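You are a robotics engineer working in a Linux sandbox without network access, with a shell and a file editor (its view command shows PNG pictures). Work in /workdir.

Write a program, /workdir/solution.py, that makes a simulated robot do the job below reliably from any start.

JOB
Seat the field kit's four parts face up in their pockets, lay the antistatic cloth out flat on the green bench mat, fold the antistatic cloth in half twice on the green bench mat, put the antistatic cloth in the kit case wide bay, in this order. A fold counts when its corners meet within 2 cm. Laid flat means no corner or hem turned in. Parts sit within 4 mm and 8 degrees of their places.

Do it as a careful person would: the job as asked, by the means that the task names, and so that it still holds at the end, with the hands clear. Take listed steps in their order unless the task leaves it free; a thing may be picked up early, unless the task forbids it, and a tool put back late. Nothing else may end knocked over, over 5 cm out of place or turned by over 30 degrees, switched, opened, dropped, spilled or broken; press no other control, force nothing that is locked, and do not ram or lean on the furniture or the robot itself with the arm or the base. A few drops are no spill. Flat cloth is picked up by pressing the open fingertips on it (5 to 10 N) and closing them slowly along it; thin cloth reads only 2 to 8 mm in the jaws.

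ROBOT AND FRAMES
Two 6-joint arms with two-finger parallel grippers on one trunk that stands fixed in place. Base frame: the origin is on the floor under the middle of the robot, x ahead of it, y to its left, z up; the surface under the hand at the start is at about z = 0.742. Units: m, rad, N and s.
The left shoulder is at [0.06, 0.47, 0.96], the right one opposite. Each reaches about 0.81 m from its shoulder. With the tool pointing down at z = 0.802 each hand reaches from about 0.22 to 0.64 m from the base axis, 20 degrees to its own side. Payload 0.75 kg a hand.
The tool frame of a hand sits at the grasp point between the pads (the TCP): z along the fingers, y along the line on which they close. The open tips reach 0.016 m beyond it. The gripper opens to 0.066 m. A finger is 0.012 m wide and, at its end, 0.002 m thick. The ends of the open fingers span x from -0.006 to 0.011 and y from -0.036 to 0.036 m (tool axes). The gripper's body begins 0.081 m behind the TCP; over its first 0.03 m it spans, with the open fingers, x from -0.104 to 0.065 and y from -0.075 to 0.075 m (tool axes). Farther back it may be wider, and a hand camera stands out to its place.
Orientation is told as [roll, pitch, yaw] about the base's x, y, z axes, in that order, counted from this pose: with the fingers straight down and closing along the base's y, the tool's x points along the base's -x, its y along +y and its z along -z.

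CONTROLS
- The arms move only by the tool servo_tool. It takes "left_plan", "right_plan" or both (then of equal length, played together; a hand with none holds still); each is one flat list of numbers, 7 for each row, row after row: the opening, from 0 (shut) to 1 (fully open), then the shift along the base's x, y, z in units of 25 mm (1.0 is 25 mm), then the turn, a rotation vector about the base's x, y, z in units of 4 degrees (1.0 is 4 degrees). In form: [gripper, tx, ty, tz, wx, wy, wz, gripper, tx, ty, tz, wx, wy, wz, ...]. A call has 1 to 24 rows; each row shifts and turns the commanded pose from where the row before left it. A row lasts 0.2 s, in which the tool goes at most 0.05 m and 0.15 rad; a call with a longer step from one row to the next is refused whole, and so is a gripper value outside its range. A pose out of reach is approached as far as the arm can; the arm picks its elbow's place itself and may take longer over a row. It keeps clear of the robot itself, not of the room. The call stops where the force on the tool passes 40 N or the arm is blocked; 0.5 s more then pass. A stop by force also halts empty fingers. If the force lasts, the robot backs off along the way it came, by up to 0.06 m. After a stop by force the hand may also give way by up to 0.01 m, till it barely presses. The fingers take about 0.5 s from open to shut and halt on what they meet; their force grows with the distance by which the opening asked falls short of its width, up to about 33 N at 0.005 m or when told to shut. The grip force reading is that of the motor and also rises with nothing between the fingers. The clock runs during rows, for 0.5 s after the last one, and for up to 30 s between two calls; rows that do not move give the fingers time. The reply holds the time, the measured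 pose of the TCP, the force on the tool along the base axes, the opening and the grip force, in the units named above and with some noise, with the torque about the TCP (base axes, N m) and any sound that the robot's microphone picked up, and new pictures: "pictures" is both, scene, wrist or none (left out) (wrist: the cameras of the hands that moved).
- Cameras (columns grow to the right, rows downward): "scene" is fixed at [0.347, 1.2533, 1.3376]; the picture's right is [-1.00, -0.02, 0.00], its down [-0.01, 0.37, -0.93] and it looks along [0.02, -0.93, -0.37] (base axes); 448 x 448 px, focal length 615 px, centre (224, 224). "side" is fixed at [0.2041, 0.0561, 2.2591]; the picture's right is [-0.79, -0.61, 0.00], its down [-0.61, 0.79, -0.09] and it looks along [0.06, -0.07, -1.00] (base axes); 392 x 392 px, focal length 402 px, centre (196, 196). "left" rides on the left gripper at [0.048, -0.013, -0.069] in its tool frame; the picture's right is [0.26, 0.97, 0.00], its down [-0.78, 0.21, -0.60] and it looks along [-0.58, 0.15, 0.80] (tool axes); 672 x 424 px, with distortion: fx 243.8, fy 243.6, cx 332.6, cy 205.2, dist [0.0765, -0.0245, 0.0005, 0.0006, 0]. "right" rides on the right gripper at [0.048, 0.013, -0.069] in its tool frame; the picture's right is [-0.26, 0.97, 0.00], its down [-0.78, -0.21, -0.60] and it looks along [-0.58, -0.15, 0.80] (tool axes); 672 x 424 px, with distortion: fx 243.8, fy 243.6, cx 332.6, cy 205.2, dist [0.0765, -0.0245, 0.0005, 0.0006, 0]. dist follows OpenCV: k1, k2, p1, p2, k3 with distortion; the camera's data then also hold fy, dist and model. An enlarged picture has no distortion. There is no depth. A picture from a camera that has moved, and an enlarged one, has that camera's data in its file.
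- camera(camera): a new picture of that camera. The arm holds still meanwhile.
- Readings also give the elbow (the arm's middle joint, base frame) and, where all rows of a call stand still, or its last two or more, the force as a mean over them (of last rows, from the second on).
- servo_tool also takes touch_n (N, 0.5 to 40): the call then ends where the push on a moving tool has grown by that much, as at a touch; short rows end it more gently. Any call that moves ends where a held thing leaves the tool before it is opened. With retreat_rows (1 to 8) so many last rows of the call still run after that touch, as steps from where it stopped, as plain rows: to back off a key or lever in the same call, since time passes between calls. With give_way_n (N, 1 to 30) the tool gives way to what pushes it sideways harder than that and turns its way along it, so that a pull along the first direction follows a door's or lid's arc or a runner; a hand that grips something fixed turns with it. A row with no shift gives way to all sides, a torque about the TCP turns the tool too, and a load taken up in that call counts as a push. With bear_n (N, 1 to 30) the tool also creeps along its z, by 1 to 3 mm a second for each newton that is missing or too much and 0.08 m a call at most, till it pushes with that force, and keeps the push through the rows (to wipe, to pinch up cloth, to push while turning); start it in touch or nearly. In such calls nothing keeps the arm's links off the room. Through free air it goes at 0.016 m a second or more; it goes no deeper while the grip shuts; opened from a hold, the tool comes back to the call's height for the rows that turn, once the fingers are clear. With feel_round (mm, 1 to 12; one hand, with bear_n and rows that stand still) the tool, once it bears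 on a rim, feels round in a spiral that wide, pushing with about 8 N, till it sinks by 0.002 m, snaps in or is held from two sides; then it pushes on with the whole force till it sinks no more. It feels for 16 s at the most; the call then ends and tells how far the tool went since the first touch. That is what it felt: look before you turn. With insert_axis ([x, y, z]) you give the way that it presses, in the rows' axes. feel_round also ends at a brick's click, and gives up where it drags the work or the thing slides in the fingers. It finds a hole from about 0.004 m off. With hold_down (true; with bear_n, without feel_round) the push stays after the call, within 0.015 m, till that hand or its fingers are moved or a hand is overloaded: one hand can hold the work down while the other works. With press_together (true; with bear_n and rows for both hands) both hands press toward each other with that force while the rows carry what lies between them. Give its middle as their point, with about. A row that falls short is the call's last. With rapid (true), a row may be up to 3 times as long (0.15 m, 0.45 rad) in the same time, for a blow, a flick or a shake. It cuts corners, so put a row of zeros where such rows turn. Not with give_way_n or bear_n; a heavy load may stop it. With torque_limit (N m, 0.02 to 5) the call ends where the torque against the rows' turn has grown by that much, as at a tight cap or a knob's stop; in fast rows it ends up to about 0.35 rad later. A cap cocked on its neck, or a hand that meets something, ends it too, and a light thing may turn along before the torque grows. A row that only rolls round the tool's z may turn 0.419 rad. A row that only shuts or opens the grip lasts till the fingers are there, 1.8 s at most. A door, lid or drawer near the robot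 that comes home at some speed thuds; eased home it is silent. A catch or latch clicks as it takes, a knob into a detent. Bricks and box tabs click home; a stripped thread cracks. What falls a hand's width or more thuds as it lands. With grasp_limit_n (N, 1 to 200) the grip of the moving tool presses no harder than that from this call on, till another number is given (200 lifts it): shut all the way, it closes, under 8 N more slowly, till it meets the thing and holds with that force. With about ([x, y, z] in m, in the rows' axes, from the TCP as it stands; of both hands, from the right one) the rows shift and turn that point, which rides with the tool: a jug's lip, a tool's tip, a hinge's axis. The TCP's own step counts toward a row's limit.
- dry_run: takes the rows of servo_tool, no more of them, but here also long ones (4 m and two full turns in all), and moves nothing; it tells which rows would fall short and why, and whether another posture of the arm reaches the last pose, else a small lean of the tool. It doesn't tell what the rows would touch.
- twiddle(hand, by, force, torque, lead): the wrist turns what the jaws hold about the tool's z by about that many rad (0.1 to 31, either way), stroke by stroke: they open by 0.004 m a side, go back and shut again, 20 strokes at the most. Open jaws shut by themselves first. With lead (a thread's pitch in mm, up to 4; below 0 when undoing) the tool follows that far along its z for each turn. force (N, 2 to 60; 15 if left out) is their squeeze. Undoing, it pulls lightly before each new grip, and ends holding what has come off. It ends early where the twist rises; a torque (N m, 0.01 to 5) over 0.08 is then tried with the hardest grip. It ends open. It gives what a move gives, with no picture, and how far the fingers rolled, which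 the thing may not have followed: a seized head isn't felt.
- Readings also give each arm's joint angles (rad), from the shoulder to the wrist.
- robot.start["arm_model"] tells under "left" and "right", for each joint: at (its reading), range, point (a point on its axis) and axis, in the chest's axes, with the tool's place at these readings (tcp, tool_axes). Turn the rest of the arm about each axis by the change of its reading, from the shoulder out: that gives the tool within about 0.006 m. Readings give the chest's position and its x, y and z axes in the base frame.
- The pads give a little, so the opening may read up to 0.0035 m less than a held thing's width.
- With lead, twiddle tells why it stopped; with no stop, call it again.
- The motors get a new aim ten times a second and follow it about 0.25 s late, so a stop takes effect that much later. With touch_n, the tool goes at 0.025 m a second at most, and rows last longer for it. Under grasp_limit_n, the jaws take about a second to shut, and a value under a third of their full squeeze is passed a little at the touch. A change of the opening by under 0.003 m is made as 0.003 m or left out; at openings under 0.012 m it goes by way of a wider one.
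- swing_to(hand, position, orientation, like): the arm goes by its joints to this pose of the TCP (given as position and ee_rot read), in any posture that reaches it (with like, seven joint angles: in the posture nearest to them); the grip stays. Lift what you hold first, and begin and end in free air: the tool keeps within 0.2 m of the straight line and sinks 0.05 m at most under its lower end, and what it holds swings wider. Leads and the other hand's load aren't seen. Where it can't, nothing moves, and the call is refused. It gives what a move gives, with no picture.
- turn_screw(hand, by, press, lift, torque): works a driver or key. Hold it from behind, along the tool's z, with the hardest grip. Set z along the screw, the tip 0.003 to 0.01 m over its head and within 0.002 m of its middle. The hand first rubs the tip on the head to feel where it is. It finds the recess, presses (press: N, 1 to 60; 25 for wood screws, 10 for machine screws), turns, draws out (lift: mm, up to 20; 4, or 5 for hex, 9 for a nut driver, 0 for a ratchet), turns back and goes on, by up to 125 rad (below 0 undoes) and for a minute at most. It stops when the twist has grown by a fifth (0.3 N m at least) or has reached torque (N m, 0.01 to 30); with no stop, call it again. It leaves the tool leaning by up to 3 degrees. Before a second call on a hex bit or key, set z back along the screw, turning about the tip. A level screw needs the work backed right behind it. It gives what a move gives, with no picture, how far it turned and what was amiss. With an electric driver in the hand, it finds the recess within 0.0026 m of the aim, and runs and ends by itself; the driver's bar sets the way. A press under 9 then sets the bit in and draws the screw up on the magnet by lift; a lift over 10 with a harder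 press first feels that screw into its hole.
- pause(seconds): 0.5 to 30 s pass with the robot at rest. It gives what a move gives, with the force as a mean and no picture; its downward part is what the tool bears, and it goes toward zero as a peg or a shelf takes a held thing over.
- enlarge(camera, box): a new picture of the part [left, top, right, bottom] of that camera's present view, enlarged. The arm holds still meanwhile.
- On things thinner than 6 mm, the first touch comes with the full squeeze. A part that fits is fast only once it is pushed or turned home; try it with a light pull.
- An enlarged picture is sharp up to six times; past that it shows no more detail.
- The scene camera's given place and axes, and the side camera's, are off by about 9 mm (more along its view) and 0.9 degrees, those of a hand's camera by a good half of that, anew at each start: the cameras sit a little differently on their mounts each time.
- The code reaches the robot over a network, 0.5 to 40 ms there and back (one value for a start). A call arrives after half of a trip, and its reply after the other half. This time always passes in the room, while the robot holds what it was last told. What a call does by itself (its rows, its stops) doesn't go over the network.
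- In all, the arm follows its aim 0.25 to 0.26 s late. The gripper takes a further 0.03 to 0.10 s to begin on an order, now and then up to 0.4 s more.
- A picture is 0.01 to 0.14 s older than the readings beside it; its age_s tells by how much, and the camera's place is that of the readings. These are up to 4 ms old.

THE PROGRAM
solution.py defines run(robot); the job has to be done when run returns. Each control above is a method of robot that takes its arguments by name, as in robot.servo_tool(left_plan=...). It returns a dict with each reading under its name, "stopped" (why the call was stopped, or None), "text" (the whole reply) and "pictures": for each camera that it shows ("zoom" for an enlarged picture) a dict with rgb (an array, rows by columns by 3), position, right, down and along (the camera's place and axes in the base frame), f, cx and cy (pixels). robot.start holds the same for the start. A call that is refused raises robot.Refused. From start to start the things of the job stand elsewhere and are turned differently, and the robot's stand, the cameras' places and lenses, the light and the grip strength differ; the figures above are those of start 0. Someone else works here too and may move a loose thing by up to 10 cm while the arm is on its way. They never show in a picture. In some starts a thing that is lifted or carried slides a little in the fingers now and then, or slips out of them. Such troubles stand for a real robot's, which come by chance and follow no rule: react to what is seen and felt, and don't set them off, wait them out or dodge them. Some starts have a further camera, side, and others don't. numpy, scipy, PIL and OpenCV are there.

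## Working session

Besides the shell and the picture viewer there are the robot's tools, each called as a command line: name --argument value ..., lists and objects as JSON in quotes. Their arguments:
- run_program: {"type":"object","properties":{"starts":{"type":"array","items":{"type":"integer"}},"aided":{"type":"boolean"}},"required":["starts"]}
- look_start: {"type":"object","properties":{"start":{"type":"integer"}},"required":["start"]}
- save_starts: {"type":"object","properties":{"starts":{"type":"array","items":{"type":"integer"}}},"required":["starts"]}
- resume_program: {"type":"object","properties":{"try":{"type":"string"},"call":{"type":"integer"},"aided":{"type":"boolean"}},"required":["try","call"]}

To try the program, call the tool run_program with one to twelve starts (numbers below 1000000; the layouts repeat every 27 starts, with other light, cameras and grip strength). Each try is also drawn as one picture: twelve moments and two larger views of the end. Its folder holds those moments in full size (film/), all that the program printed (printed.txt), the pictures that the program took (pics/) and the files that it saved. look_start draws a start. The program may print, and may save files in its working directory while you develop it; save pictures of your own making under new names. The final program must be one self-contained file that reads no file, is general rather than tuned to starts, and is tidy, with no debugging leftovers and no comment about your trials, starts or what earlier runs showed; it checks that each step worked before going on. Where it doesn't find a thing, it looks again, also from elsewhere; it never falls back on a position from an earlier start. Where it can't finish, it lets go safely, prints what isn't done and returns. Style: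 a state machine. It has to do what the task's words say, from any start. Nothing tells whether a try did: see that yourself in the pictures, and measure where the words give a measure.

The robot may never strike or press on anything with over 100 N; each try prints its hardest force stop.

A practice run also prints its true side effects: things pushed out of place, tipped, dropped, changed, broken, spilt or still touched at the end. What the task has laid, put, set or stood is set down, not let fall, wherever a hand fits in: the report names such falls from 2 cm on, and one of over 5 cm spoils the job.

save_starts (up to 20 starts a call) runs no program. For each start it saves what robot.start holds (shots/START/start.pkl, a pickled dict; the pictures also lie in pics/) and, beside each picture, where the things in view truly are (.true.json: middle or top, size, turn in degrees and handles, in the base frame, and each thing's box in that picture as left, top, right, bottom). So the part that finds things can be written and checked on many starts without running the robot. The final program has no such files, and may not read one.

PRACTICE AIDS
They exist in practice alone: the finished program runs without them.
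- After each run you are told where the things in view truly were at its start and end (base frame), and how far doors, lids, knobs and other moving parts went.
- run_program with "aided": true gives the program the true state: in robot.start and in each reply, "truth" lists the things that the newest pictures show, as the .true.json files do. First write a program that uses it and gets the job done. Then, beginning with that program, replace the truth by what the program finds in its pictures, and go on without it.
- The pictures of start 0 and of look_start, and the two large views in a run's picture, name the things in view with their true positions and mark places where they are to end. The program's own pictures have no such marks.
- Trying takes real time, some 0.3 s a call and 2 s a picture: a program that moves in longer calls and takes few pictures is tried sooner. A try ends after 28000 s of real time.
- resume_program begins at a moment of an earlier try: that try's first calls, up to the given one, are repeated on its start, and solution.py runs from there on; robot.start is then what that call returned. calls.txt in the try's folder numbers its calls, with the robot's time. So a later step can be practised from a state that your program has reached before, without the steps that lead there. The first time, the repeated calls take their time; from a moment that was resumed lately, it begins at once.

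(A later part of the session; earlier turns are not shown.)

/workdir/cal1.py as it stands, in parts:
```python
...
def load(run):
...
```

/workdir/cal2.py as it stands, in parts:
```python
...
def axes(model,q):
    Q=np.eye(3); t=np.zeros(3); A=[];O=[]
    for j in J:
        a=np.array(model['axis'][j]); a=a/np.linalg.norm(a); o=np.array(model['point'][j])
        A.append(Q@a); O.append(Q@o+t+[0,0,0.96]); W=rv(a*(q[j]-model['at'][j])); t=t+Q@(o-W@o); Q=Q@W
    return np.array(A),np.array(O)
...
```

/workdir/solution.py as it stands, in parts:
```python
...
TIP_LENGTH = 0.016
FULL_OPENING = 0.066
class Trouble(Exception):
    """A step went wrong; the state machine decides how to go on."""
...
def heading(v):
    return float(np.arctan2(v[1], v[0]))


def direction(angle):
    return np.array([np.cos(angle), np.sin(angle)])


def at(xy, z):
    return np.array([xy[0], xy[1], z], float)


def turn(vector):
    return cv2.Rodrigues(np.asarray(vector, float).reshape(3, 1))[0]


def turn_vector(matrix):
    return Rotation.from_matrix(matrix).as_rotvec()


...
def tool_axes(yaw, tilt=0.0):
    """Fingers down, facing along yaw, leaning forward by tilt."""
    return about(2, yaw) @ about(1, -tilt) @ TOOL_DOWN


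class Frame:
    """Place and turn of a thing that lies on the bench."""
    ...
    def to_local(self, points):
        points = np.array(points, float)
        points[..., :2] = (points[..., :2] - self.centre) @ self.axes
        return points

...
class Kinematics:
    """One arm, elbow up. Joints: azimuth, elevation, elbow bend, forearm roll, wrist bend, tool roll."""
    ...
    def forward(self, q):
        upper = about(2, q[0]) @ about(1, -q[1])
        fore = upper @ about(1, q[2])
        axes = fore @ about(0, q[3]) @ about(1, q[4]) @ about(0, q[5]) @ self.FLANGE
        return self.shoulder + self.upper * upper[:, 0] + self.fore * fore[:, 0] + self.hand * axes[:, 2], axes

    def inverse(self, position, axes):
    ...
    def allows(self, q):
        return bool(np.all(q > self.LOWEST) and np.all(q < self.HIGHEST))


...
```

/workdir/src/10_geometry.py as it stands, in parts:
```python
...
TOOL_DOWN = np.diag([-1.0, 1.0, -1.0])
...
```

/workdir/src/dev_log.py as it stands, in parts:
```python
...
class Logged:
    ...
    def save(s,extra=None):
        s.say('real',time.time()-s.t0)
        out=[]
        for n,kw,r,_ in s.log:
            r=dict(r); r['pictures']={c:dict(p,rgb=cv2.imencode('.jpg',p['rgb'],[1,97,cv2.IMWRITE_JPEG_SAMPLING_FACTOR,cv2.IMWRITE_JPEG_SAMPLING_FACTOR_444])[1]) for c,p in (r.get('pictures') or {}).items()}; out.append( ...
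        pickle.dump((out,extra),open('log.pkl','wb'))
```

```bash
cd /workdir; cat > src/20_camera.py <<'E'


# ---------------------------------------------------------------- pictures

MAT_TINT = np.array([-0.38, -0.14])


class View:
    """A picture with its lens and the place it was taken from."""

    def __init__(self, picture, position, axes):
        self.rgb = np.asarray(picture["rgb"], np.float32)
        self.position, self.axes = position, axes
        self.focal = np.array([picture["f"], picture.get("fy", picture["f"])])
        self.centre = np.array([picture["cx"], picture["cy"]]) - 0.5
        self.lens = np.array(picture.get("dist", np.zeros(5)), float)

    def _distortion(self, x, y):
        k1, k2, p1, p2, k3 = self.lens
        r2 = np.minimum(x * x + y * y, 3.0)
        return (1 + r2 * (k1 + r2 * (k2 + r2 * k3)),
                2 * p1 * x * y + p2 * (r2 + 2 * x * x), 2 * p2 * x * y + p1 * (r2 + 2 * y * y))

    def pixels(self, points):
        local = (np.asarray(points, float) - self.position) @ self.axes
        depth = np.maximum(local[..., 2], 1e-3)
        x, y = local[..., 0] / depth, local[..., 1] / depth
        scale, dx, dy = self._distortion(x, y)
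        return np.stack([x * scale + dx, y * scale + dy], -1) * self.focal + self.centre

    def rays(self, pixels):
        """Lines of sight in the camera's own axes."""
        seen = (np.asarray(pixels, float) - self.centre) / self.focal
        x, y = seen[..., 0], seen[..., 1]
        for _ in range(10):
            scale, dx, dy = self._distortion(x, y)
            x, y = (seen[..., 0] - dx) / scale, (seen[..., 1] - dy) / scale
        return np.stack([x, y, np.ones_like(x)], -1)

    def on_level(self, pixels, z):
        return meet_level(self.position, self.rays(pixels) @ self.axes.T, z)

    def inside(self, pixels, margin=0):
        rows, columns = self.rgb.shape[:2]
        return np.all((pixels >= margin) & (pixels <= np.array([columns, rows]) - 1 - margin), -1)


def meet_level(origin, rays, z):
    return origin + rays * ((z - origin[2]) / np.minimum(rays[..., 2], -0.05))[..., None]


def sample(image, pixels):
    return map_coordinates(image, [pixels[..., 1], pixels[..., 0]], order=1, mode="nearest")


def smooth(image, sigma):
    return cv2.GaussianBlur(np.asarray(image, np.float32), (0, 0), sigma)


def disc(radius):
    return cv2.getStructuringElement(cv2.MORPH_ELLIPSE, (2 * radius + 1, 2 * radius + 1))


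def grow(mask, radius):
    return cv2.dilate(mask.astype(np.uint8), disc(radius)) > 0


def shrink(mask, radius):
    return cv2.erode(mask.astype(np.uint8), disc(radius)) > 0


def blobs(mask, least_area):
    """The connected patches of a mask, largest first."""
    _, labels, stats, _ = cv2.connectedComponentsWithStats(mask.astype(np.uint8))
    order = 1 + np.argsort(-stats[1:, cv2.CC_STAT_AREA])
    return [labels == i for i in order if stats[i, cv2.CC_STAT_AREA] >= least_area]


def outline(mask):
    contours, _ = cv2.findContours(mask.astype(np.uint8), cv2.RETR_EXTERNAL, cv2.CHAIN_APPROX_NONE)
    return max(contours, key=len)[:, 0].astype(float)


def outward(mask, points):
    down, right = np.gradient(smooth(mask, 2.0))
    normals = -np.stack([sample(right, points), sample(down, points)], -1)
    return normals / (np.linalg.norm(normals, axis=-1, keepdims=True) + 1e-9)


def sharpen(signal, points, normals, span=4.0):
    """Moves edge points along their normals to where the signal is half way through its step."""
    steps = np.arange(-span, span + 0.1, 0.5)
    values = sample(signal, points[:, None] + normals[:, None] * steps[:, None])
    share = np.clip((values - values[:, -1:]) / (values[:, :1] - values[:, -1:] + 1e-6), 0, 1)
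    return points + normals * (steps[0] + (share.sum(1) - 0.5) * 0.5)[:, None]


def tints(rgb):
    """Log red and blue over green, and brightness."""
    rgb = smooth(rgb, 0.7) + 3
    return np.log(rgb[..., 0] / rgb[..., 1]), np.log(rgb[..., 2] / rgb[..., 1]), rgb.max(-1)


def mat_mask(rgb):
    red, blue, bright = tints(rgb)
    return (red < -0.17) & (red > -0.75) & (blue > red + 0.03) & (blue < 0.12) & (bright > 55)


def white_balance(pictures):
    """Channel gains that give the mat its usual tint."""
    colours = np.vstack([rgb[shrink(mat_mask(rgb), 4)] for rgb in pictures]) + 3
    if len(colours) < 2000:
        return np.ones(3, np.float32)
    red, blue = np.exp(MAT_TINT - np.median(np.log(colours[:, [0, 2]] / colours[:, [1]]), 0))
    return np.array([red, 1, blue], np.float32)


def mat_border(view):
    """Pixels where the mat meets the wood, and a second pixel a little outside each."""
    patches = blobs(grow(shrink(mat_mask(view.rgb), 1), 1), 1500)
    if not patches:
        return np.zeros((0, 2)), np.zeros((0, 2))
    points = np.vstack([outline(patch)[::5] for patch in patches])
    normals = outward(np.any(patches, 0), points)
    red, blue, bright = tints(view.rgb)
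    beyond = points + 6 * normals
    wood = ((abs(sample(red, beyond) - 0.13) < 0.13) & (abs(sample(blue, beyond) + 0.28) < 0.2)
            & (sample(bright, beyond) > 75) & view.inside(points, 8))
    points, normals = points[wood], normals[wood]
    points = sharpen(smooth(view.rgb[..., 1] - view.rgb[..., 0], 0.7), points + normals, normals, 5.0)
    return points, np.stack([-normals[:, 1], normals[:, 0]], -1)


def distance_to_path(points, path):
    start, step = path[:-1], np.diff(path, axis=0)
    share = np.clip(((points[:, None] - start) * step).sum(-1) / ((step * step).sum(-1) + 1e-12), 0, 1)
    return np.linalg.norm(points[:, None] - start - share[..., None] * step, axis=-1).min(1)
E
cat > fing.py <<'E'
exec(open('src/10_geometry.py').read()+open('src/20_camera.py').read())
import pickle
np.set_printoptions(suppress=True,precision=1,linewidth=170)
data=[]
for s in (1,2,3,16):
    L=pickle.load(open(f'runs/005_start{s}/log.pkl','rb')); st=L[0][2]
    for h in ('right','left'):
        R=Rotation.from_euler('xyz',st[h+'_ee_rot']).as_matrix()@TOOL_DOWN; pic=st['pictures'][h]
        mp=(pic['position']-st[h+'_position'])@R; mR=R.T@np.array([pic['right'],pic['down'],pic['along']]).T
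        ims=[];last=None
        for n,kw,r in L:
            if n=='servo_tool': last=r
            if n=='camera' and kw['camera']==h and last[h+'_finger_gap']>0.06: ims.append(r['pictures'][h]['rgb'])
        g=np.median(np.array(ims[:6]).max(-1),0).astype(np.float32)
        v=View(pic,mp,mR); th=(np.percentile(g,10)+np.percentile(g[:120],50))/2
        fs=blobs(g<th,3000)[:2]; fs.sort(key=lambda m:np.nonzero(m)[1].mean()); P=[]
        for m,sg in zip(fs,(-1,1)):
            c=outline(m); aimdir=v.pixels([0,0,0.06])-np.array([np.nonzero(m)[1].mean(),np.nonzero(m)[0].mean()])
            tip=c[np.argmax(c@aimdir)]; c=c[np.linalg.norm(c-tip,axis=1)<60]; c=sharpen(g,c,outward(m,c),3.0); P.append((c,tip))
        data.append((s,h,v,mp,P))
def path(sh,sg):
    y=0.033
    return np.array([[-0.006+sh[0],sg*y,-0.004],[-0.006,sg*y,0.016],[sh[4],sg*y,0.016],[sh[4],sg*(y+sh[3]),0.016],[0.006+sh[1],sg*(y+sh[2]),-0.004]])
def res(x):
    out=[]
    for i,(s,h,v,mp,P) in enumerate(data):
        v.position=mp+x[5+3*i:8+3*i]
        for (c,tip),sg in zip(P,(-1,1)): out.append(distance_to_path(c,v.pixels(path(x[:5],sg))))
    return np.concatenate(out)
x=np.r_[-0.006,0.006,0.008,0.002,0.006,np.zeros(24)]
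for i,(s,h,v,mp,P) in enumerate(data):
    def r0(d):
        v.position=mp+d; return (v.pixels(np.array([[0.006,-.033,0.016],[0.006,.033,0.016]]))-[P[0][1],P[1][1]]).ravel()
    x[5+3*i:8+3*i]=least_squares(r0,np.zeros(3),x_scale=0.001).x
x=least_squares(res,x,x_scale=0.001,loss='soft_l1').x
print(x[:5]*1e3,res(x).mean(),res(x).max())
for i,d in enumerate(data): print(d[0],d[1],x[5+3*i:8+3*i]*1e3)
E
python3 fing.py
```

```text
[-4.2  1.4 12.5  1.6  3.9] 0.49675345383083735 4.682785903577666
1 right [-7.2 -4.3 -0.3]
1 left [ 2.4 -3.9 -6. ]
2 right [-8.3  1.3 -2.1]
2 left [-11.5   2.5   1.9]
3 right [-17.2  -2.    8.4]
3 left [-9.1 -1.9 -2.6]
16 right [-9.  -1.9 15.3]
16 left [-4.1 -1.3  0.5]
```

```bash
cd /workdir; cat > src/30_rig.py <<'E'


# ---------------------------------------------------------------- arms

class Arm:
    """One arm. Poses are those of the point between the fingertips, corrected by the calibration."""

    TIP = np.array([0.0025, 0.0, TIP_LENGTH])
    SLACK = np.array([0.002, 0.008, 0.005, 0.003, 0.004, 0.002])

    def __init__(self, name, start):
        self.name = name
        self.side = 1 if name == "left" else -1
        self.kin = Kinematics(start["arm_model"][name], np.array(start["chest position"]))
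        self.offsets = np.zeros(6)
        self.trail = np.zeros(6)
        self.opening = FULL_OPENING
        self.gains = np.ones(3, np.float32)
        self.read(start)
        position, axes = self.kin.forward(self.joints)
        eye, eye_axes = self.told_eye(start["pictures"][name])
        self.told_mount = (eye - position) @ axes, axes.T @ eye_axes
        self.mount = self.told_mount

    @staticmethod
    def told_eye(picture):
        axes = np.array([picture["right"], picture["down"], picture["along"]]).T
        return np.array(picture["position"]), Rotation.from_matrix(axes).as_matrix()

    def read(self, reply):
        axes = Rotation.from_euler("xyz", reply[self.name + "_ee_rot"]).as_matrix() @ TOOL_DOWN
        self.joints = self.kin.inverse(np.array(reply[self.name + "_position"]), axes)
        self.gap = reply[self.name + "_finger_gap"]

    def pose(self):
        position, axes = self.kin.forward(self.joints + self.offsets)
        return position + axes @ self.TIP, axes

    def joints_for(self, tip, axes):
        return self.kin.inverse(tip - axes @ self.TIP, axes) - self.offsets

    def reaches(self, tip, axes):
        return self.kin.allows(self.joints_for(tip, axes))

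    def bearing(self, point):
        return heading(np.asarray(point)[:2] - self.kin.shoulder[:2])

    def leaning(self, tip, yaw, least=0.0, most=0.8):
        """The most upright pose facing along yaw that reaches the point, or None."""
        for tilt in np.arange(least, most + 0.01, 0.05):
            if self.reaches(tip, tool_axes(yaw, tilt)):
                return tip, tool_axes(yaw, tilt)
        return None

    def joints_at(self, picture):
        eye, eye_axes = self.told_eye(picture)
        axes = eye_axes @ self.told_mount[1].T
        return self.kin.inverse(eye - axes @ self.told_mount[0], axes)

    def eye(self, joints):
        position, axes = self.kin.forward(joints + self.offsets)
        return position + axes @ self.mount[0], axes @ self.mount[1]

    def view(self, picture):
        view = View(picture, *self.eye(self.joints_at(picture)))
        view.rgb = view.rgb * self.gains
        return view

    def rows(self, poses, opening):
        """Servo rows through the poses; each joint is led by the slack that it trails with."""
        joints = self.joints
        position, axes = self.kin.forward(joints + self.SLACK * self.trail)
        rows = []
        for pose in poses:
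            wanted = joints if pose is None else self.joints_for(*pose)
            self.trail = np.clip(self.trail + (wanted - joints) / 0.003, -1, 1)
            joints = wanted
            next_position, next_axes = self.kin.forward(joints + self.SLACK * self.trail)
            shift, spin = next_position - position, turn_vector(next_axes @ axes.T)
            shift *= min(1, 0.049 / (np.linalg.norm(shift) + 1e-9))
            spin *= min(1, 0.148 / (np.linalg.norm(spin) + 1e-9))
            position, axes = position + shift, turn(spin) @ axes
            rows += [opening / FULL_OPENING, *(shift / 0.025), *(spin / np.radians(4))]
        return [float(value) for value in rows]


class Rig:
    """Both arms and the calls that move them."""

    ROW_TIME = 0.2
    MOST_ROWS = 24

    def __init__(self, robot):
        self.robot = robot
        self.left, self.right = Arm("left", robot.start), Arm("right", robot.start)
        self.arms = self.left, self.right

    def play(self, poses, **options):
        """Plays equally long lists of poses (None: stand still). Returns why it stopped, or None."""
        for first in range(0, len(next(iter(poses.values()))), self.MOST_ROWS):
            plans = {arm.name + "_plan": arm.rows(path[first:first + self.MOST_ROWS], arm.opening)
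                     for arm, path in poses.items()}
            reply = self.robot.servo_tool(**plans, **options)
            for arm in self.arms:
                arm.read(reply)
            if reply["stopped"]:
                return reply["stopped"]
        return None

    def move(self, paths, speed=0.18, **options):
        """Moves the given arms together through their waypoints, in straight lines."""
        poses = {arm: [] for arm in paths}
        last = {arm: arm.pose() for arm in paths}
        for goals in zip(*paths.values()):
            steps = {arm: (goal[0] - last[arm][0], turn_vector(goal[1] @ last[arm][1].T))
                     for arm, goal in zip(paths, goals)}
            count = max(int(np.ceil(max(np.linalg.norm(shift) / (speed * self.ROW_TIME), np.linalg.norm(spin) / 0.12, 1)))
                        for shift, spin in steps.values())
            for (arm, (shift, spin)), goal in zip(steps.items(), goals):
                tip, axes = last[arm]
                poses[arm] += [(tip + shift * s, turn(spin * s) @ axes) for s in np.arange(1, count + 1) / count]
                last[arm] = goal
        return self.play(poses, **options)

    def settle(self, goals, within=0.0015, tries=5):
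        """Corrects what friction leaves between the tools and their goals."""
        for _ in range(tries):
            astray = {arm: [goal] for arm, goal in goals.items() if self.miss(arm, goal) > within}
            if not astray or self.move(astray):
                break

    @staticmethod
    def miss(arm, goal):
        tip, axes = arm.pose()
        return max(np.linalg.norm(goal[0] - tip), 0.08 * np.linalg.norm(turn_vector(goal[1] @ axes.T)))

    def grip(self, openings, rows=1, **options):
        for arm, opening in openings.items():
            arm.opening = float(np.clip(opening, 0, FULL_OPENING))
        return self.play({arm: [None] * rows for arm in openings}, **options)

    def picture(self, arm):
        return self.robot.camera(camera=arm.name)["pictures"][arm.name]

    def look(self, arm):
        return arm.view(self.picture(arm))
E
cat > src/40_survey.py <<'E'


# ---------------------------------------------------------------- calibration

MAT_HALF = np.array([0.228, 0.218])
MAT_THICKNESS = 0.002
FINGER_EDGE = np.array([[-0.0067, 0.0, -0.004], [-0.0025, 0.0, 0.016], [0.0074, 0.0, 0.016],
                        [0.0074, 0.0016, 0.016], [0.0109, 0.0125, -0.004]])
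SIDES = np.array([[1.0, 0.0], [0.0, 1.0], [-1.0, 0.0], [0.0, -1.0]])


def find_camera_mount(arm, pictures):
    """Where the hand's camera sits, from the open fingers, which stay dark in all its pictures."""
    bright = np.median([picture["rgb"].max(-1) for picture in pictures], 0).astype(np.float32)
    view = View(pictures[0], *arm.told_mount)
    fingers = blobs(bright < (np.percentile(bright, 10) + np.median(bright[:120])) / 2, 3000)[:2]
    if len(fingers) < 2:
        raise Trouble("the fingers don't show in the %s camera" % arm.name)
    fingers.sort(key=lambda mask: np.nonzero(mask)[1].mean())
    tips, edges, models = [], [], []
    for mask, side in zip(fingers, (-1, 1)):
        edge = outline(mask)
        tips.append(edge[np.argmax(edge @ (view.pixels([0, 0, 0.06]) - np.argwhere(mask).mean(0)[::-1]))])
        edge = edge[np.linalg.norm(edge - tips[-1], axis=1) < 50]
        edges.append(sharpen(bright, edge, outward(mask, edge), 3.0))
        models.append((FINGER_EDGE + [0, arm.gap / 2, 0]) * [1, side, 1])

    def tip_errors(shift):
        return (view.pixels(np.array([model[2] for model in models]) - shift) - tips).ravel()

    def edge_errors(shift):
        return np.concatenate([distance_to_path(edge, view.pixels(model - shift)) for edge, model in zip(edges, models)])

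    rough = least_squares(tip_errors, np.zeros(3), x_scale=0.001)
    fine = least_squares(edge_errors, rough.x, x_scale=0.001, loss="soft_l1")
    if np.median(fine.fun) > 1.5:
        raise Trouble("the fingers' outline in the %s camera isn't clear" % arm.name)
    return arm.told_mount[0] + fine.x


def calibrate(pictures, height):
    """Fits both arms' joint offsets and the mat's place to the mat's border in all pictures."""
    arms = list(pictures)
    seats, sightings = {}, []
    for arm in arms:
        arm.gains = white_balance([picture["rgb"].astype(np.float32) for picture in pictures[arm]])
        seats[arm] = find_camera_mount(arm, pictures[arm])
        for picture in pictures[arm]:
            view = arm.view(picture)
            points, along = mat_border(view)
            ground = view.on_level(points, height)
            tangent = (view.on_level(points + along, height) - ground)[:, :2]
            sightings.append((arm, arm.joints_at(picture), view.rays(points), ground[:, :2],
                              np.arctan2(tangent[:, 1], tangent[:, 0])))
    ground, angles = np.vstack([s[3] for s in sightings]), np.concatenate([s[4] for s in sightings])
    if len(ground) < 200:
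        raise Trouble("too little of the mat's border is seen")
    yaw = np.angle(np.exp(4j * angles).sum()) / 4
    centre = np.percentile(ground, [5, 95], axis=0).mean(0)
    sides = [np.round((s[4] - yaw) / (np.pi / 2) + 1).astype(int) % 4 for s in sightings]
    first = np.r_[centre, yaw, height, MAT_HALF, np.zeros(18)]
    spread = np.r_[1.0, 1.0, 1.0, 0.004, 0.001, 0.001, np.tile([0.02, 0.015, 0.02, 0.05, 0.04, 0.06] + [0.008] * 3, 2)]

    def apply(numbers):
        for arm, own in zip(arms, numbers[6:].reshape(2, 9)):
            arm.offsets, twist = own[:6].copy(), turn(own[6:])
            arm.mount = arm.TIP + twist @ (seats[arm] - arm.TIP), twist @ arm.told_mount[1]

    def errors(numbers):
        apply(numbers)
        mat, found = Frame(*numbers[:3]), []
        for (arm, joints, rays, _, _), side in zip(sightings, sides):
            eye, axes = arm.eye(joints)
            points = meet_level(eye, rays @ axes.T, numbers[3])
            beyond = (mat.to_local(points)[:, :2] * SIDES[side]).sum(1) - numbers[4:6][side % 2]
            found.append(beyond * 240 / np.linalg.norm(points - eye, axis=1))
        return np.concatenate(found)

    numbers = first
    for scale in (20.0, 4.0, 1.0):
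        def weighed(x):
            found = errors(x)
            return np.r_[np.sign(found) * scale * np.sqrt(np.log1p((found / scale) ** 2)), 3 * (x - first) / spread]
        numbers = least_squares(weighed, numbers, x_scale=np.minimum(spread, 0.02), max_nfev=15).x
    found = abs(errors(numbers))
    if np.mean(found < 2.0) < 0.7:
        raise Trouble("the pictures of the mat don't agree")
    return Frame(*numbers[:3]), numbers[3], np.median(found)
E
cat > e4.py <<'E'
def park(arm): return np.array([0.27,0.5*arm.side,1.05]),tool_axes(0.0)
def survey(rig):
    st=rig.robot.start; height=0.742
    pts=[]
    for arm in rig.arms:
        v=arm.view(st['pictures'][arm.name]); pts.append(v.on_level(mat_border(v)[0],height)[:,:2])
    centre=np.percentile(np.vstack(pts),[5,95],axis=0).mean(0); log('rough mat',centre)
    pictures={}
    for arm,other in (rig.arms[::-1],rig.arms):
        pictures[arm]=[]
        for k,(radius,swing,z,twist,tilt) in enumerate([(0.36,0.1,1.08,0.0,-0.15),(0.50,0.2,1.0,-0.5,0.0),(0.42,-0.25,0.92,0.5,0.0),(0.55,-0.3,1.02,0.2,-0.1),(0.63,-0.05,0.93,-0.4,0.4),(0.47,0.15,0.88,-0.9,0.1)]):
            b=arm.bearing(centre)-arm.side*swing
            tip=at(arm.kin.shoulder[:2]+radius*direction(b),z)
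            yaw=heading(centre-tip[:2])*0.5+0.5*b-arm.side*twist
            pose=arm.leaning(tip,yaw,tilt)
            paths={arm:[pose]}
            if k==0: paths[other]=[park(other)]
            rig.move(paths); rig.grip({arm:1})
            pictures[arm].append(rig.picture(arm))
    t=time.process_time()
    mat,z,e=calibrate(pictures,height); log('mat',mat.numbers(),z,e,'cpu',time.process_time()-t)
    for a in rig.arms: log(a.name,np.degrees(a.offsets).round(1),(a.mount[0]-a.told_mount[0])*1e3,a.gains)
    return mat,z
E
cat > e4m.py <<'E'
def run(robot):
    global log
    robot=Logged(robot); log=robot.say; rig=Rig(robot)
    try:
        mat,z=survey(rig); log(robot.truth['green bench mat'])
        L=rig.left; c=np.array(robot.truth['kit case']['centre'])
        for p,yaw,tilt in (((0.30,0.27,1.0),0,-0.3),((0.30,0.2,0.90),0,-0.2),((0.36,0.33,0.86),0,-0.1),((0.38,0.27,0.83),-0.5,0.0),((0.42,0.27,0.95),0.3,-0.3)):
            g=(np.array(p)+[c[0]-0.528,c[1]-0.272,0],tool_axes(yaw,tilt)); rig.move({L:[g]}); e=[rig.miss(L,g)]
            for i in range(4): rig.settle({L:g},tries=1,within=0.001); e.append(rig.miss(L,g))
            log(np.array(e)*1e3); rig.look(L)
    finally: robot.save({a.name:(a.offsets,a.mount,a.gains) for a in rig.arms})
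E
cat src/[1-4]*.py src/dev_log.py e4.py e4m.py > solution.py
```

```text
(no output)
```

run_program --starts '[1,3,10,16]' --aided true

```text
start 1: the program crashed; ended at 13 s after 12 calls; force stops 0; side effects: none; picture: runs/007_start1/film.png
truly, at the start (base frame, m): strap tester middle [0.32, 0.3, 0.757], turned -81.0 degrees; earthing block middle [0.301, 0.394, 0.759], turned -101.0 degrees; fuse pack middle [0.426, 0.458, 0.757], turned -155.0 degrees; cord reel middle [0.305, 0.181, 0.756], turned -57.0 degrees; antistatic cloth middle [0.409, -0.445, 0.758], its own corners [[0.301, -0.461, 0.741], [0.378, -0.381, 0.741], [0.504, -0.503, 0.741], [0.391, -0.55, 0.741]], 28% lying open; green bench mat top [0.5, -0.09, 0.742], turned -90.0 degrees; kit case wide bay top [0.565, 0.272, 0.744], turned -90.0 degrees; kit case middle [0.528, 0.272, 0.753], turned -180.0 degrees
truly, at the end (base frame, m): strap tester middle [0.32, 0.3, 0.757], turned -81.0 degrees; earthing block middle [0.301, 0.394, 0.759], turned -101.0 degrees; fuse pack middle [0.426, 0.458, 0.757], turned -155.0 degrees; cord reel middle [0.305, 0.181, 0.756], turned -57.0 degrees; antistatic cloth middle [0.409, -0.445, 0.758], its own corners [[0.301, -0.461, 0.741], [0.378, -0.381, 0.741], [0.504, -0.503, 0.741], [0.391, -0.55, 0.741]], 28% lying open; green bench mat top [0.5, -0.09, 0.742], turned -90.0 degrees; kit case wide bay top [0.565, 0.272, 0.744], turned -90.0 degrees; red tape gun middle [0.484, 0.595, 0.769], turned 8.0 degrees
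Traceback (most recent call last):
  File "solution.py", line 533, in run
    mat,z=survey(rig); log(robot.truth['green bench mat'])
          ~~~~~~^^^^^
  File "solution.py", line 523, in survey
    rig.move(paths); rig.grip({arm:1})
    ~~~~~~~~^^^^^^^
  File "solution.py", line 363, in move
    steps = {arm: (goal[0] - last[arm][0], turn_vector(goal[1] @ last[arm][1].T))
                   ~~~~^^^
TypeError: 'NoneType' object is not subscriptable

start 3: the program crashed; ended at 13 s after 12 calls; force stops 0; side effects: none; picture: runs/007_start3/film.png
truly, at the start (base frame, m): strap tester middle [0.332, 0.181, 0.757], turned -105.0 degrees; earthing block middle [0.329, 0.248, 0.759], turned -81.0 degrees; fuse pack middle [0.368, 0.352, 0.757], turned 118.0 degrees; cord reel middle [0.264, 0.06, 0.756], turned -126.0 degrees; antistatic cloth middle [0.443, -0.589, 0.759], its own corners [[0.342, -0.54, 0.741], [0.464, -0.523, 0.741], [0.484, -0.696, 0.741], [0.372, -0.681, 0.741]], 25% lying open; green bench mat top [0.501, -0.19, 0.742], turned -90.0 degrees; kit case wide bay top [0.565, 0.172, 0.744], turned -90.0 degrees; kit case middle [0.528, 0.172, 0.753], turned -180.0 degrees
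truly, at the end (base frame, m): strap tester middle [0.332, 0.181, 0.757], turned -105.0 degrees; earthing block middle [0.329, 0.248, 0.759], turned -81.0 degrees; fuse pack middle [0.368, 0.352, 0.757], turned 118.0 degrees; cord reel middle [0.264, 0.06, 0.756], turned -126.0 degrees; antistatic cloth middle [0.443, -0.589, 0.759], its own corners [[0.342, -0.54, 0.741], [0.464, -0.523, 0.741], [0.484, -0.696, 0.741], [0.372, -0.681, 0.741]], 25% lying open; green bench mat top [0.501, -0.19, 0.742], turned -90.0 degrees; kit case wide bay top [0.565, 0.172, 0.744], turned -90.0 degrees; red tape gun middle [0.484, 0.495, 0.769], turned 8.0 degrees; shipping carton right bottom flap middle [0.34, 0.705, 0.744], turned to -0.0 degrees (shut 90.0, open 0.0); shipping carton back bottom flap middle [0.336, 0.735, 0.751], turned to 0.0 degrees (shut 90.0, open 0.0); shipping carton right wall middle [0.425, 0.705, 0.744], turned to 2.0 degrees (shut 90.0, open 0.0); shipping carton back wall middle [0.425, 0.735, 0.751], turned to 178.0 degrees (shut 90.0, open 0.0)
truly, parts that move: shipping carton right bottom flap turns from 90 (shut) to 0 (open) degrees: -0 at the start, -0 to -0 on the way, -0 at the end; shipping carton back bottom flap turns from 90 (shut) to 0 (open) degrees: 0 at the start, 0 to 0 on the way, 0 at the end; shipping carton right wall turns from 90 (shut) to 0 (open) degrees: 2 at the start, 2 to 2 on the way, 2 at the end; shipping carton back wall turns from 90 (shut) to 0 (open) degrees: 178 at the start, 178 to 178 on the way, 178 at the end
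Traceback (most recent call last):
  File "solution.py", line 533, in run
    mat,z=survey(rig); log(robot.truth['green bench mat'])
          ~~~~~~^^^^^
  File "solution.py", line 523, in survey
    rig.move(paths); rig.grip({arm:1})
    ~~~~~~~~^^^^^^^
  File "solution.py", line 363, in move
    steps = {arm: (goal[0] - last[arm][0], turn_vector(goal[1] @ last[arm][1].T))
                   ~~~~^^^
TypeError: 'NoneType' object is not subscriptable

start 10: the program crashed; ended at 13 s after 12 calls; force stops 0; side effects: none; picture: runs/007_start10/film.png
truly, at the start (base frame, m): strap tester middle [0.31, 0.347, 0.757], turned 80.0 degrees; earthing block middle [0.334, 0.473, 0.759], turned 82.0 degrees; fuse pack middle [0.463, 0.44, 0.757], turned 136.0 degrees; cord reel middle [0.316, 0.174, 0.756], turned 153.0 degrees; antistatic cloth middle [0.469, -0.418, 0.756], its own corners [[0.344, -0.394, 0.741], [0.481, -0.368, 0.741], [0.533, -0.514, 0.741], [0.419, -0.506, 0.741]], 29% lying open; green bench mat top [0.5, -0.09, 0.742], turned -90.0 degrees; kit case wide bay top [0.565, 0.272, 0.744], turned -90.0 degrees; kit case middle [0.528, 0.272, 0.753], turned -180.0 degrees
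truly, at the end (base frame, m): strap tester middle [0.31, 0.347, 0.757], turned 80.0 degrees; earthing block middle [0.334, 0.473, 0.759], turned 82.0 degrees; fuse pack middle [0.463, 0.44, 0.757], turned 136.0 degrees; cord reel middle [0.316, 0.174, 0.756], turned 153.0 degrees; antistatic cloth middle [0.469, -0.418, 0.756], its own corners [[0.344, -0.394, 0.741], [0.481, -0.368, 0.741], [0.533, -0.514, 0.741], [0.419, -0.506, 0.741]], 29% lying open; green bench mat top [0.5, -0.09, 0.742], turned -90.0 degrees; kit case wide bay top [0.565, 0.272, 0.744], turned -90.0 degrees; red tape gun middle [0.484, 0.595, 0.769], turned 8.0 degrees; shipping carton right bottom flap middle [0.341, 0.805, 0.744], turned to -0.0 degrees (shut 90.0, open 0.0)
truly, parts that move: shipping carton right bottom flap turns from 90 (shut) to 0 (open) degrees: -0 at the start, -0 to -0 on the way, -0 at the end
Traceback (most recent call last):
  File "solution.py", line 533, in run
    mat,z=survey(rig); log(robot.truth['green bench mat'])
          ~~~~~~^^^^^
  File "solution.py", line 523, in survey
    rig.move(paths); rig.grip({arm:1})
    ~~~~~~~~^^^^^^^
  File "solution.py", line 363, in move
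    steps = {arm: (goal[0] - last[arm][0], turn_vector(goal[1] @ last[arm][1].T))
                   ~~~~^^^
TypeError: 'NoneType' object is not subscriptable

start 16: the program ran to its end; ended at 56 s after 59 calls; force stops 0; side effects: none; picture: runs/007_start16/film.png
truly, at the start (base frame, m): strap tester middle [0.347, 0.232, 0.757], turned -86.0 degrees; earthing block middle [0.361, 0.359, 0.759], turned -35.0 degrees; fuse pack middle [0.368, 0.448, 0.757], turned 132.0 degrees; cord reel middle [0.357, 0.157, 0.756], turned -164.0 degrees; antistatic cloth middle [0.479, -0.503, 0.758], its own corners [[0.369, -0.473, 0.741], [0.478, -0.444, 0.741], [0.548, -0.602, 0.741], [0.445, -0.567, 0.751]], 27% lying open; green bench mat top [0.551, -0.09, 0.742], turned -90.0 degrees; kit case wide bay top [0.615, 0.272, 0.744], turned -90.0 degrees; kit case middle [0.578, 0.272, 0.753], turned -180.0 degrees
truly, at the end (base frame, m): strap tester middle [0.347, 0.232, 0.757], turned -86.0 degrees; earthing block middle [0.361, 0.359, 0.759], turned -35.0 degrees; fuse pack middle [0.368, 0.448, 0.757], turned 132.0 degrees; cord reel middle [0.357, 0.157, 0.756], turned -164.0 degrees; antistatic cloth middle [0.479, -0.503, 0.758], its own corners [[0.369, -0.473, 0.741], [0.478, -0.444, 0.741], [0.548, -0.602, 0.741], [0.445, -0.567, 0.751]], 27% lying open; green bench mat top [0.551, -0.09, 0.742], turned -90.0 degrees; kit case wide bay top [0.615, 0.272, 0.744], turned -90.0 degrees; kit case middle [0.578, 0.272, 0.753], turned -180.0 degrees; red tape gun middle [0.534, 0.595, 0.769], turned 8.0 degrees
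```

```bash
cd /workdir; cat runs/007*/log.txt
```

```text
0 t0 rough mat [ 0.47   -0.0972]
12 t12 real 10.1782
0 t0 rough mat [ 0.4959 -0.0921]
12 t13 real 10.2831
0 t0 rough mat [ 0.534  -0.0811]
36 t36 mat [ 0.5538 -0.0894 -0.0007] 0.7429 0.1836 cpu 1.3151
36 t36 left [-1.3 -0.6 -0.8  3.4 -0.7  2.4] [-0.5227 -2.0536  0.9425] [0.9935 1.     0.9966]
36 t36 right [ 0.7 -0.1 -0.2 -1.8 -0.8 -1.7] [-5.2447 -1.9749 15.3481] [0.8902 1.     1.039 ]
36 t36 {'name': 'green bench mat', 'top': [0.551, -0.09, 0.742], 'size': [0.436, 0.456], 'yaw': -90.0}
39 t41 [2.904  2.8897 0.877  0.877  0.877 ]
44 t44 [3.6643 2.5351 1.0367 0.7764 0.7764]
48 t48 [3.1596 1.2051 0.9321 0.9321 0.9321]
54 t52 [2.955  1.3828 1.4184 1.2936 1.4578]
58 t56 [3.4387 4.0022 0.8512 0.8512 0.8512]
59 t56 real 41.9512
0 t0 rough mat [ 0.5078 -0.166 ]
12 t13 real 10.3781
```

```bash
cd /workdir; python3 - <<'E'
s=open('e4.py').read()
s=s.replace("[(0.36,0.1,1.08,0.0,-0.15),(0.50,0.2,1.0,-0.5,0.0),(0.42,-0.25,0.92,0.5,0.0),(0.55,-0.3,1.02,0.2,-0.1),(0.63,-0.05,0.93,-0.4,0.4),(0.47,0.15,0.88,-0.9,0.1)]","[(0.38,0.1,1.29,0.0,-0.15),(0.50,0.2,1.21,-0.5,0.0),(0.42,-0.25,1.13,0.5,0.0),(0.52,-0.3,1.2,0.2,-0.1),(0.55,-0.05,1.12,-0.4,0.4),(0.45,0.15,1.1,-0.9,0.1)]")
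s=s.replace("pose=arm.leaning(tip,yaw,tilt)","axes=tool_axes(yaw,tilt); pose=tip+axes[:,2]*(arm.kin.hand+TIP_LENGTH),axes")
open('e4.py','w').write(s)
E
cat > dev.py <<'E'
import glob,pickle,sys
exec(''.join(open(f).read() for f in sorted(glob.glob('/workdir/src/[0-9]*.py'))))
np.set_printoptions(suppress=True,precision=4,linewidth=170)
class FakeRobot:
    def __init__(s,start): s.start=start
def load(run):
    L,extra=pickle.load(open(glob.glob(f'/workdir/runs/{run}')[0]+'/log.pkl','rb'))
    for n,kw,r in L:
        for p in r['pictures'].values(): p['rgb']=cv2.imdecode(p['rgb'],1)
    rig=Rig(FakeRobot(L[0][2]))
    for a in rig.arms:
        if extra and a.name in extra: a.offsets,a.mount,a.gains=extra[a.name]
    V={i:getattr(rig,kw['camera']).view(list(r['pictures'].values())[0]) for i,(n,kw,r) in enumerate(L) if n in('camera','enlarge') and kw['camera'] in('left','right')}
    return L,rig,V,extra
def ortho(v,x0,x1,y0,y1,z,res):
    X,Y=np.meshgrid(np.arange(x1,x0,-res),np.arange(y1,y0,-res),indexing='ij')
    px=v.pixels(np.stack([X,Y,np.full_like(X,z)],-1)).astype(np.float32)
    return np.clip(cv2.remap(v.rgb,px[...,0],px[...,1],cv2.INTER_CUBIC),0,255).astype(np.uint8)
def show(ims,cols,out='/workdir/v/a.png',sc=1):
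    h=max(i.shape[0] for i in ims); w=max(i.shape[1] for i in ims)
    ims=[cv2.copyMakeBorder(np.clip(i,0,255).astype(np.uint8),0,h-i.shape[0]+2,0,w-i.shape[1]+2,0) for i in ims]
    while len(ims)%cols: ims.append(np.zeros_like(ims[0]))
    m=np.vstack([np.hstack(ims[r:r+cols]) for r in range(0,len(ims),cols)])[:,:,::-1]
    cv2.imwrite(out,m if sc==1 else cv2.resize(m,None,fx=sc,fy=sc,interpolation=cv2.INTER_AREA))
E
cat > t.py <<'E'
from dev import *
L,rig,V,_=load('007_start16'); ks=sorted(V)[-5:]
ims=[]
for k in ks[1:]:
    im=ortho(V[k],0.42,0.53,0.15,0.40,0.762,0.00025)
    for x in np.arange(0.42,0.53,0.01): im[min(int(round((0.53-x)/0.00025)),439),:12]=(255,0,0)
    for y in np.arange(0.15,0.40,0.01): im[:12,min(int(round((0.40-y)/0.00025)),999)]=(255,0,0)
    ims.append(im); print(V[k].position)
show(ims,2)
E
python3 t.py
```

```text
[0.3235 0.1851 0.9899]
[0.3743 0.3155 0.9476]
[0.3831 0.2781 0.9138]
[0.4576 0.2495 1.0425]
```

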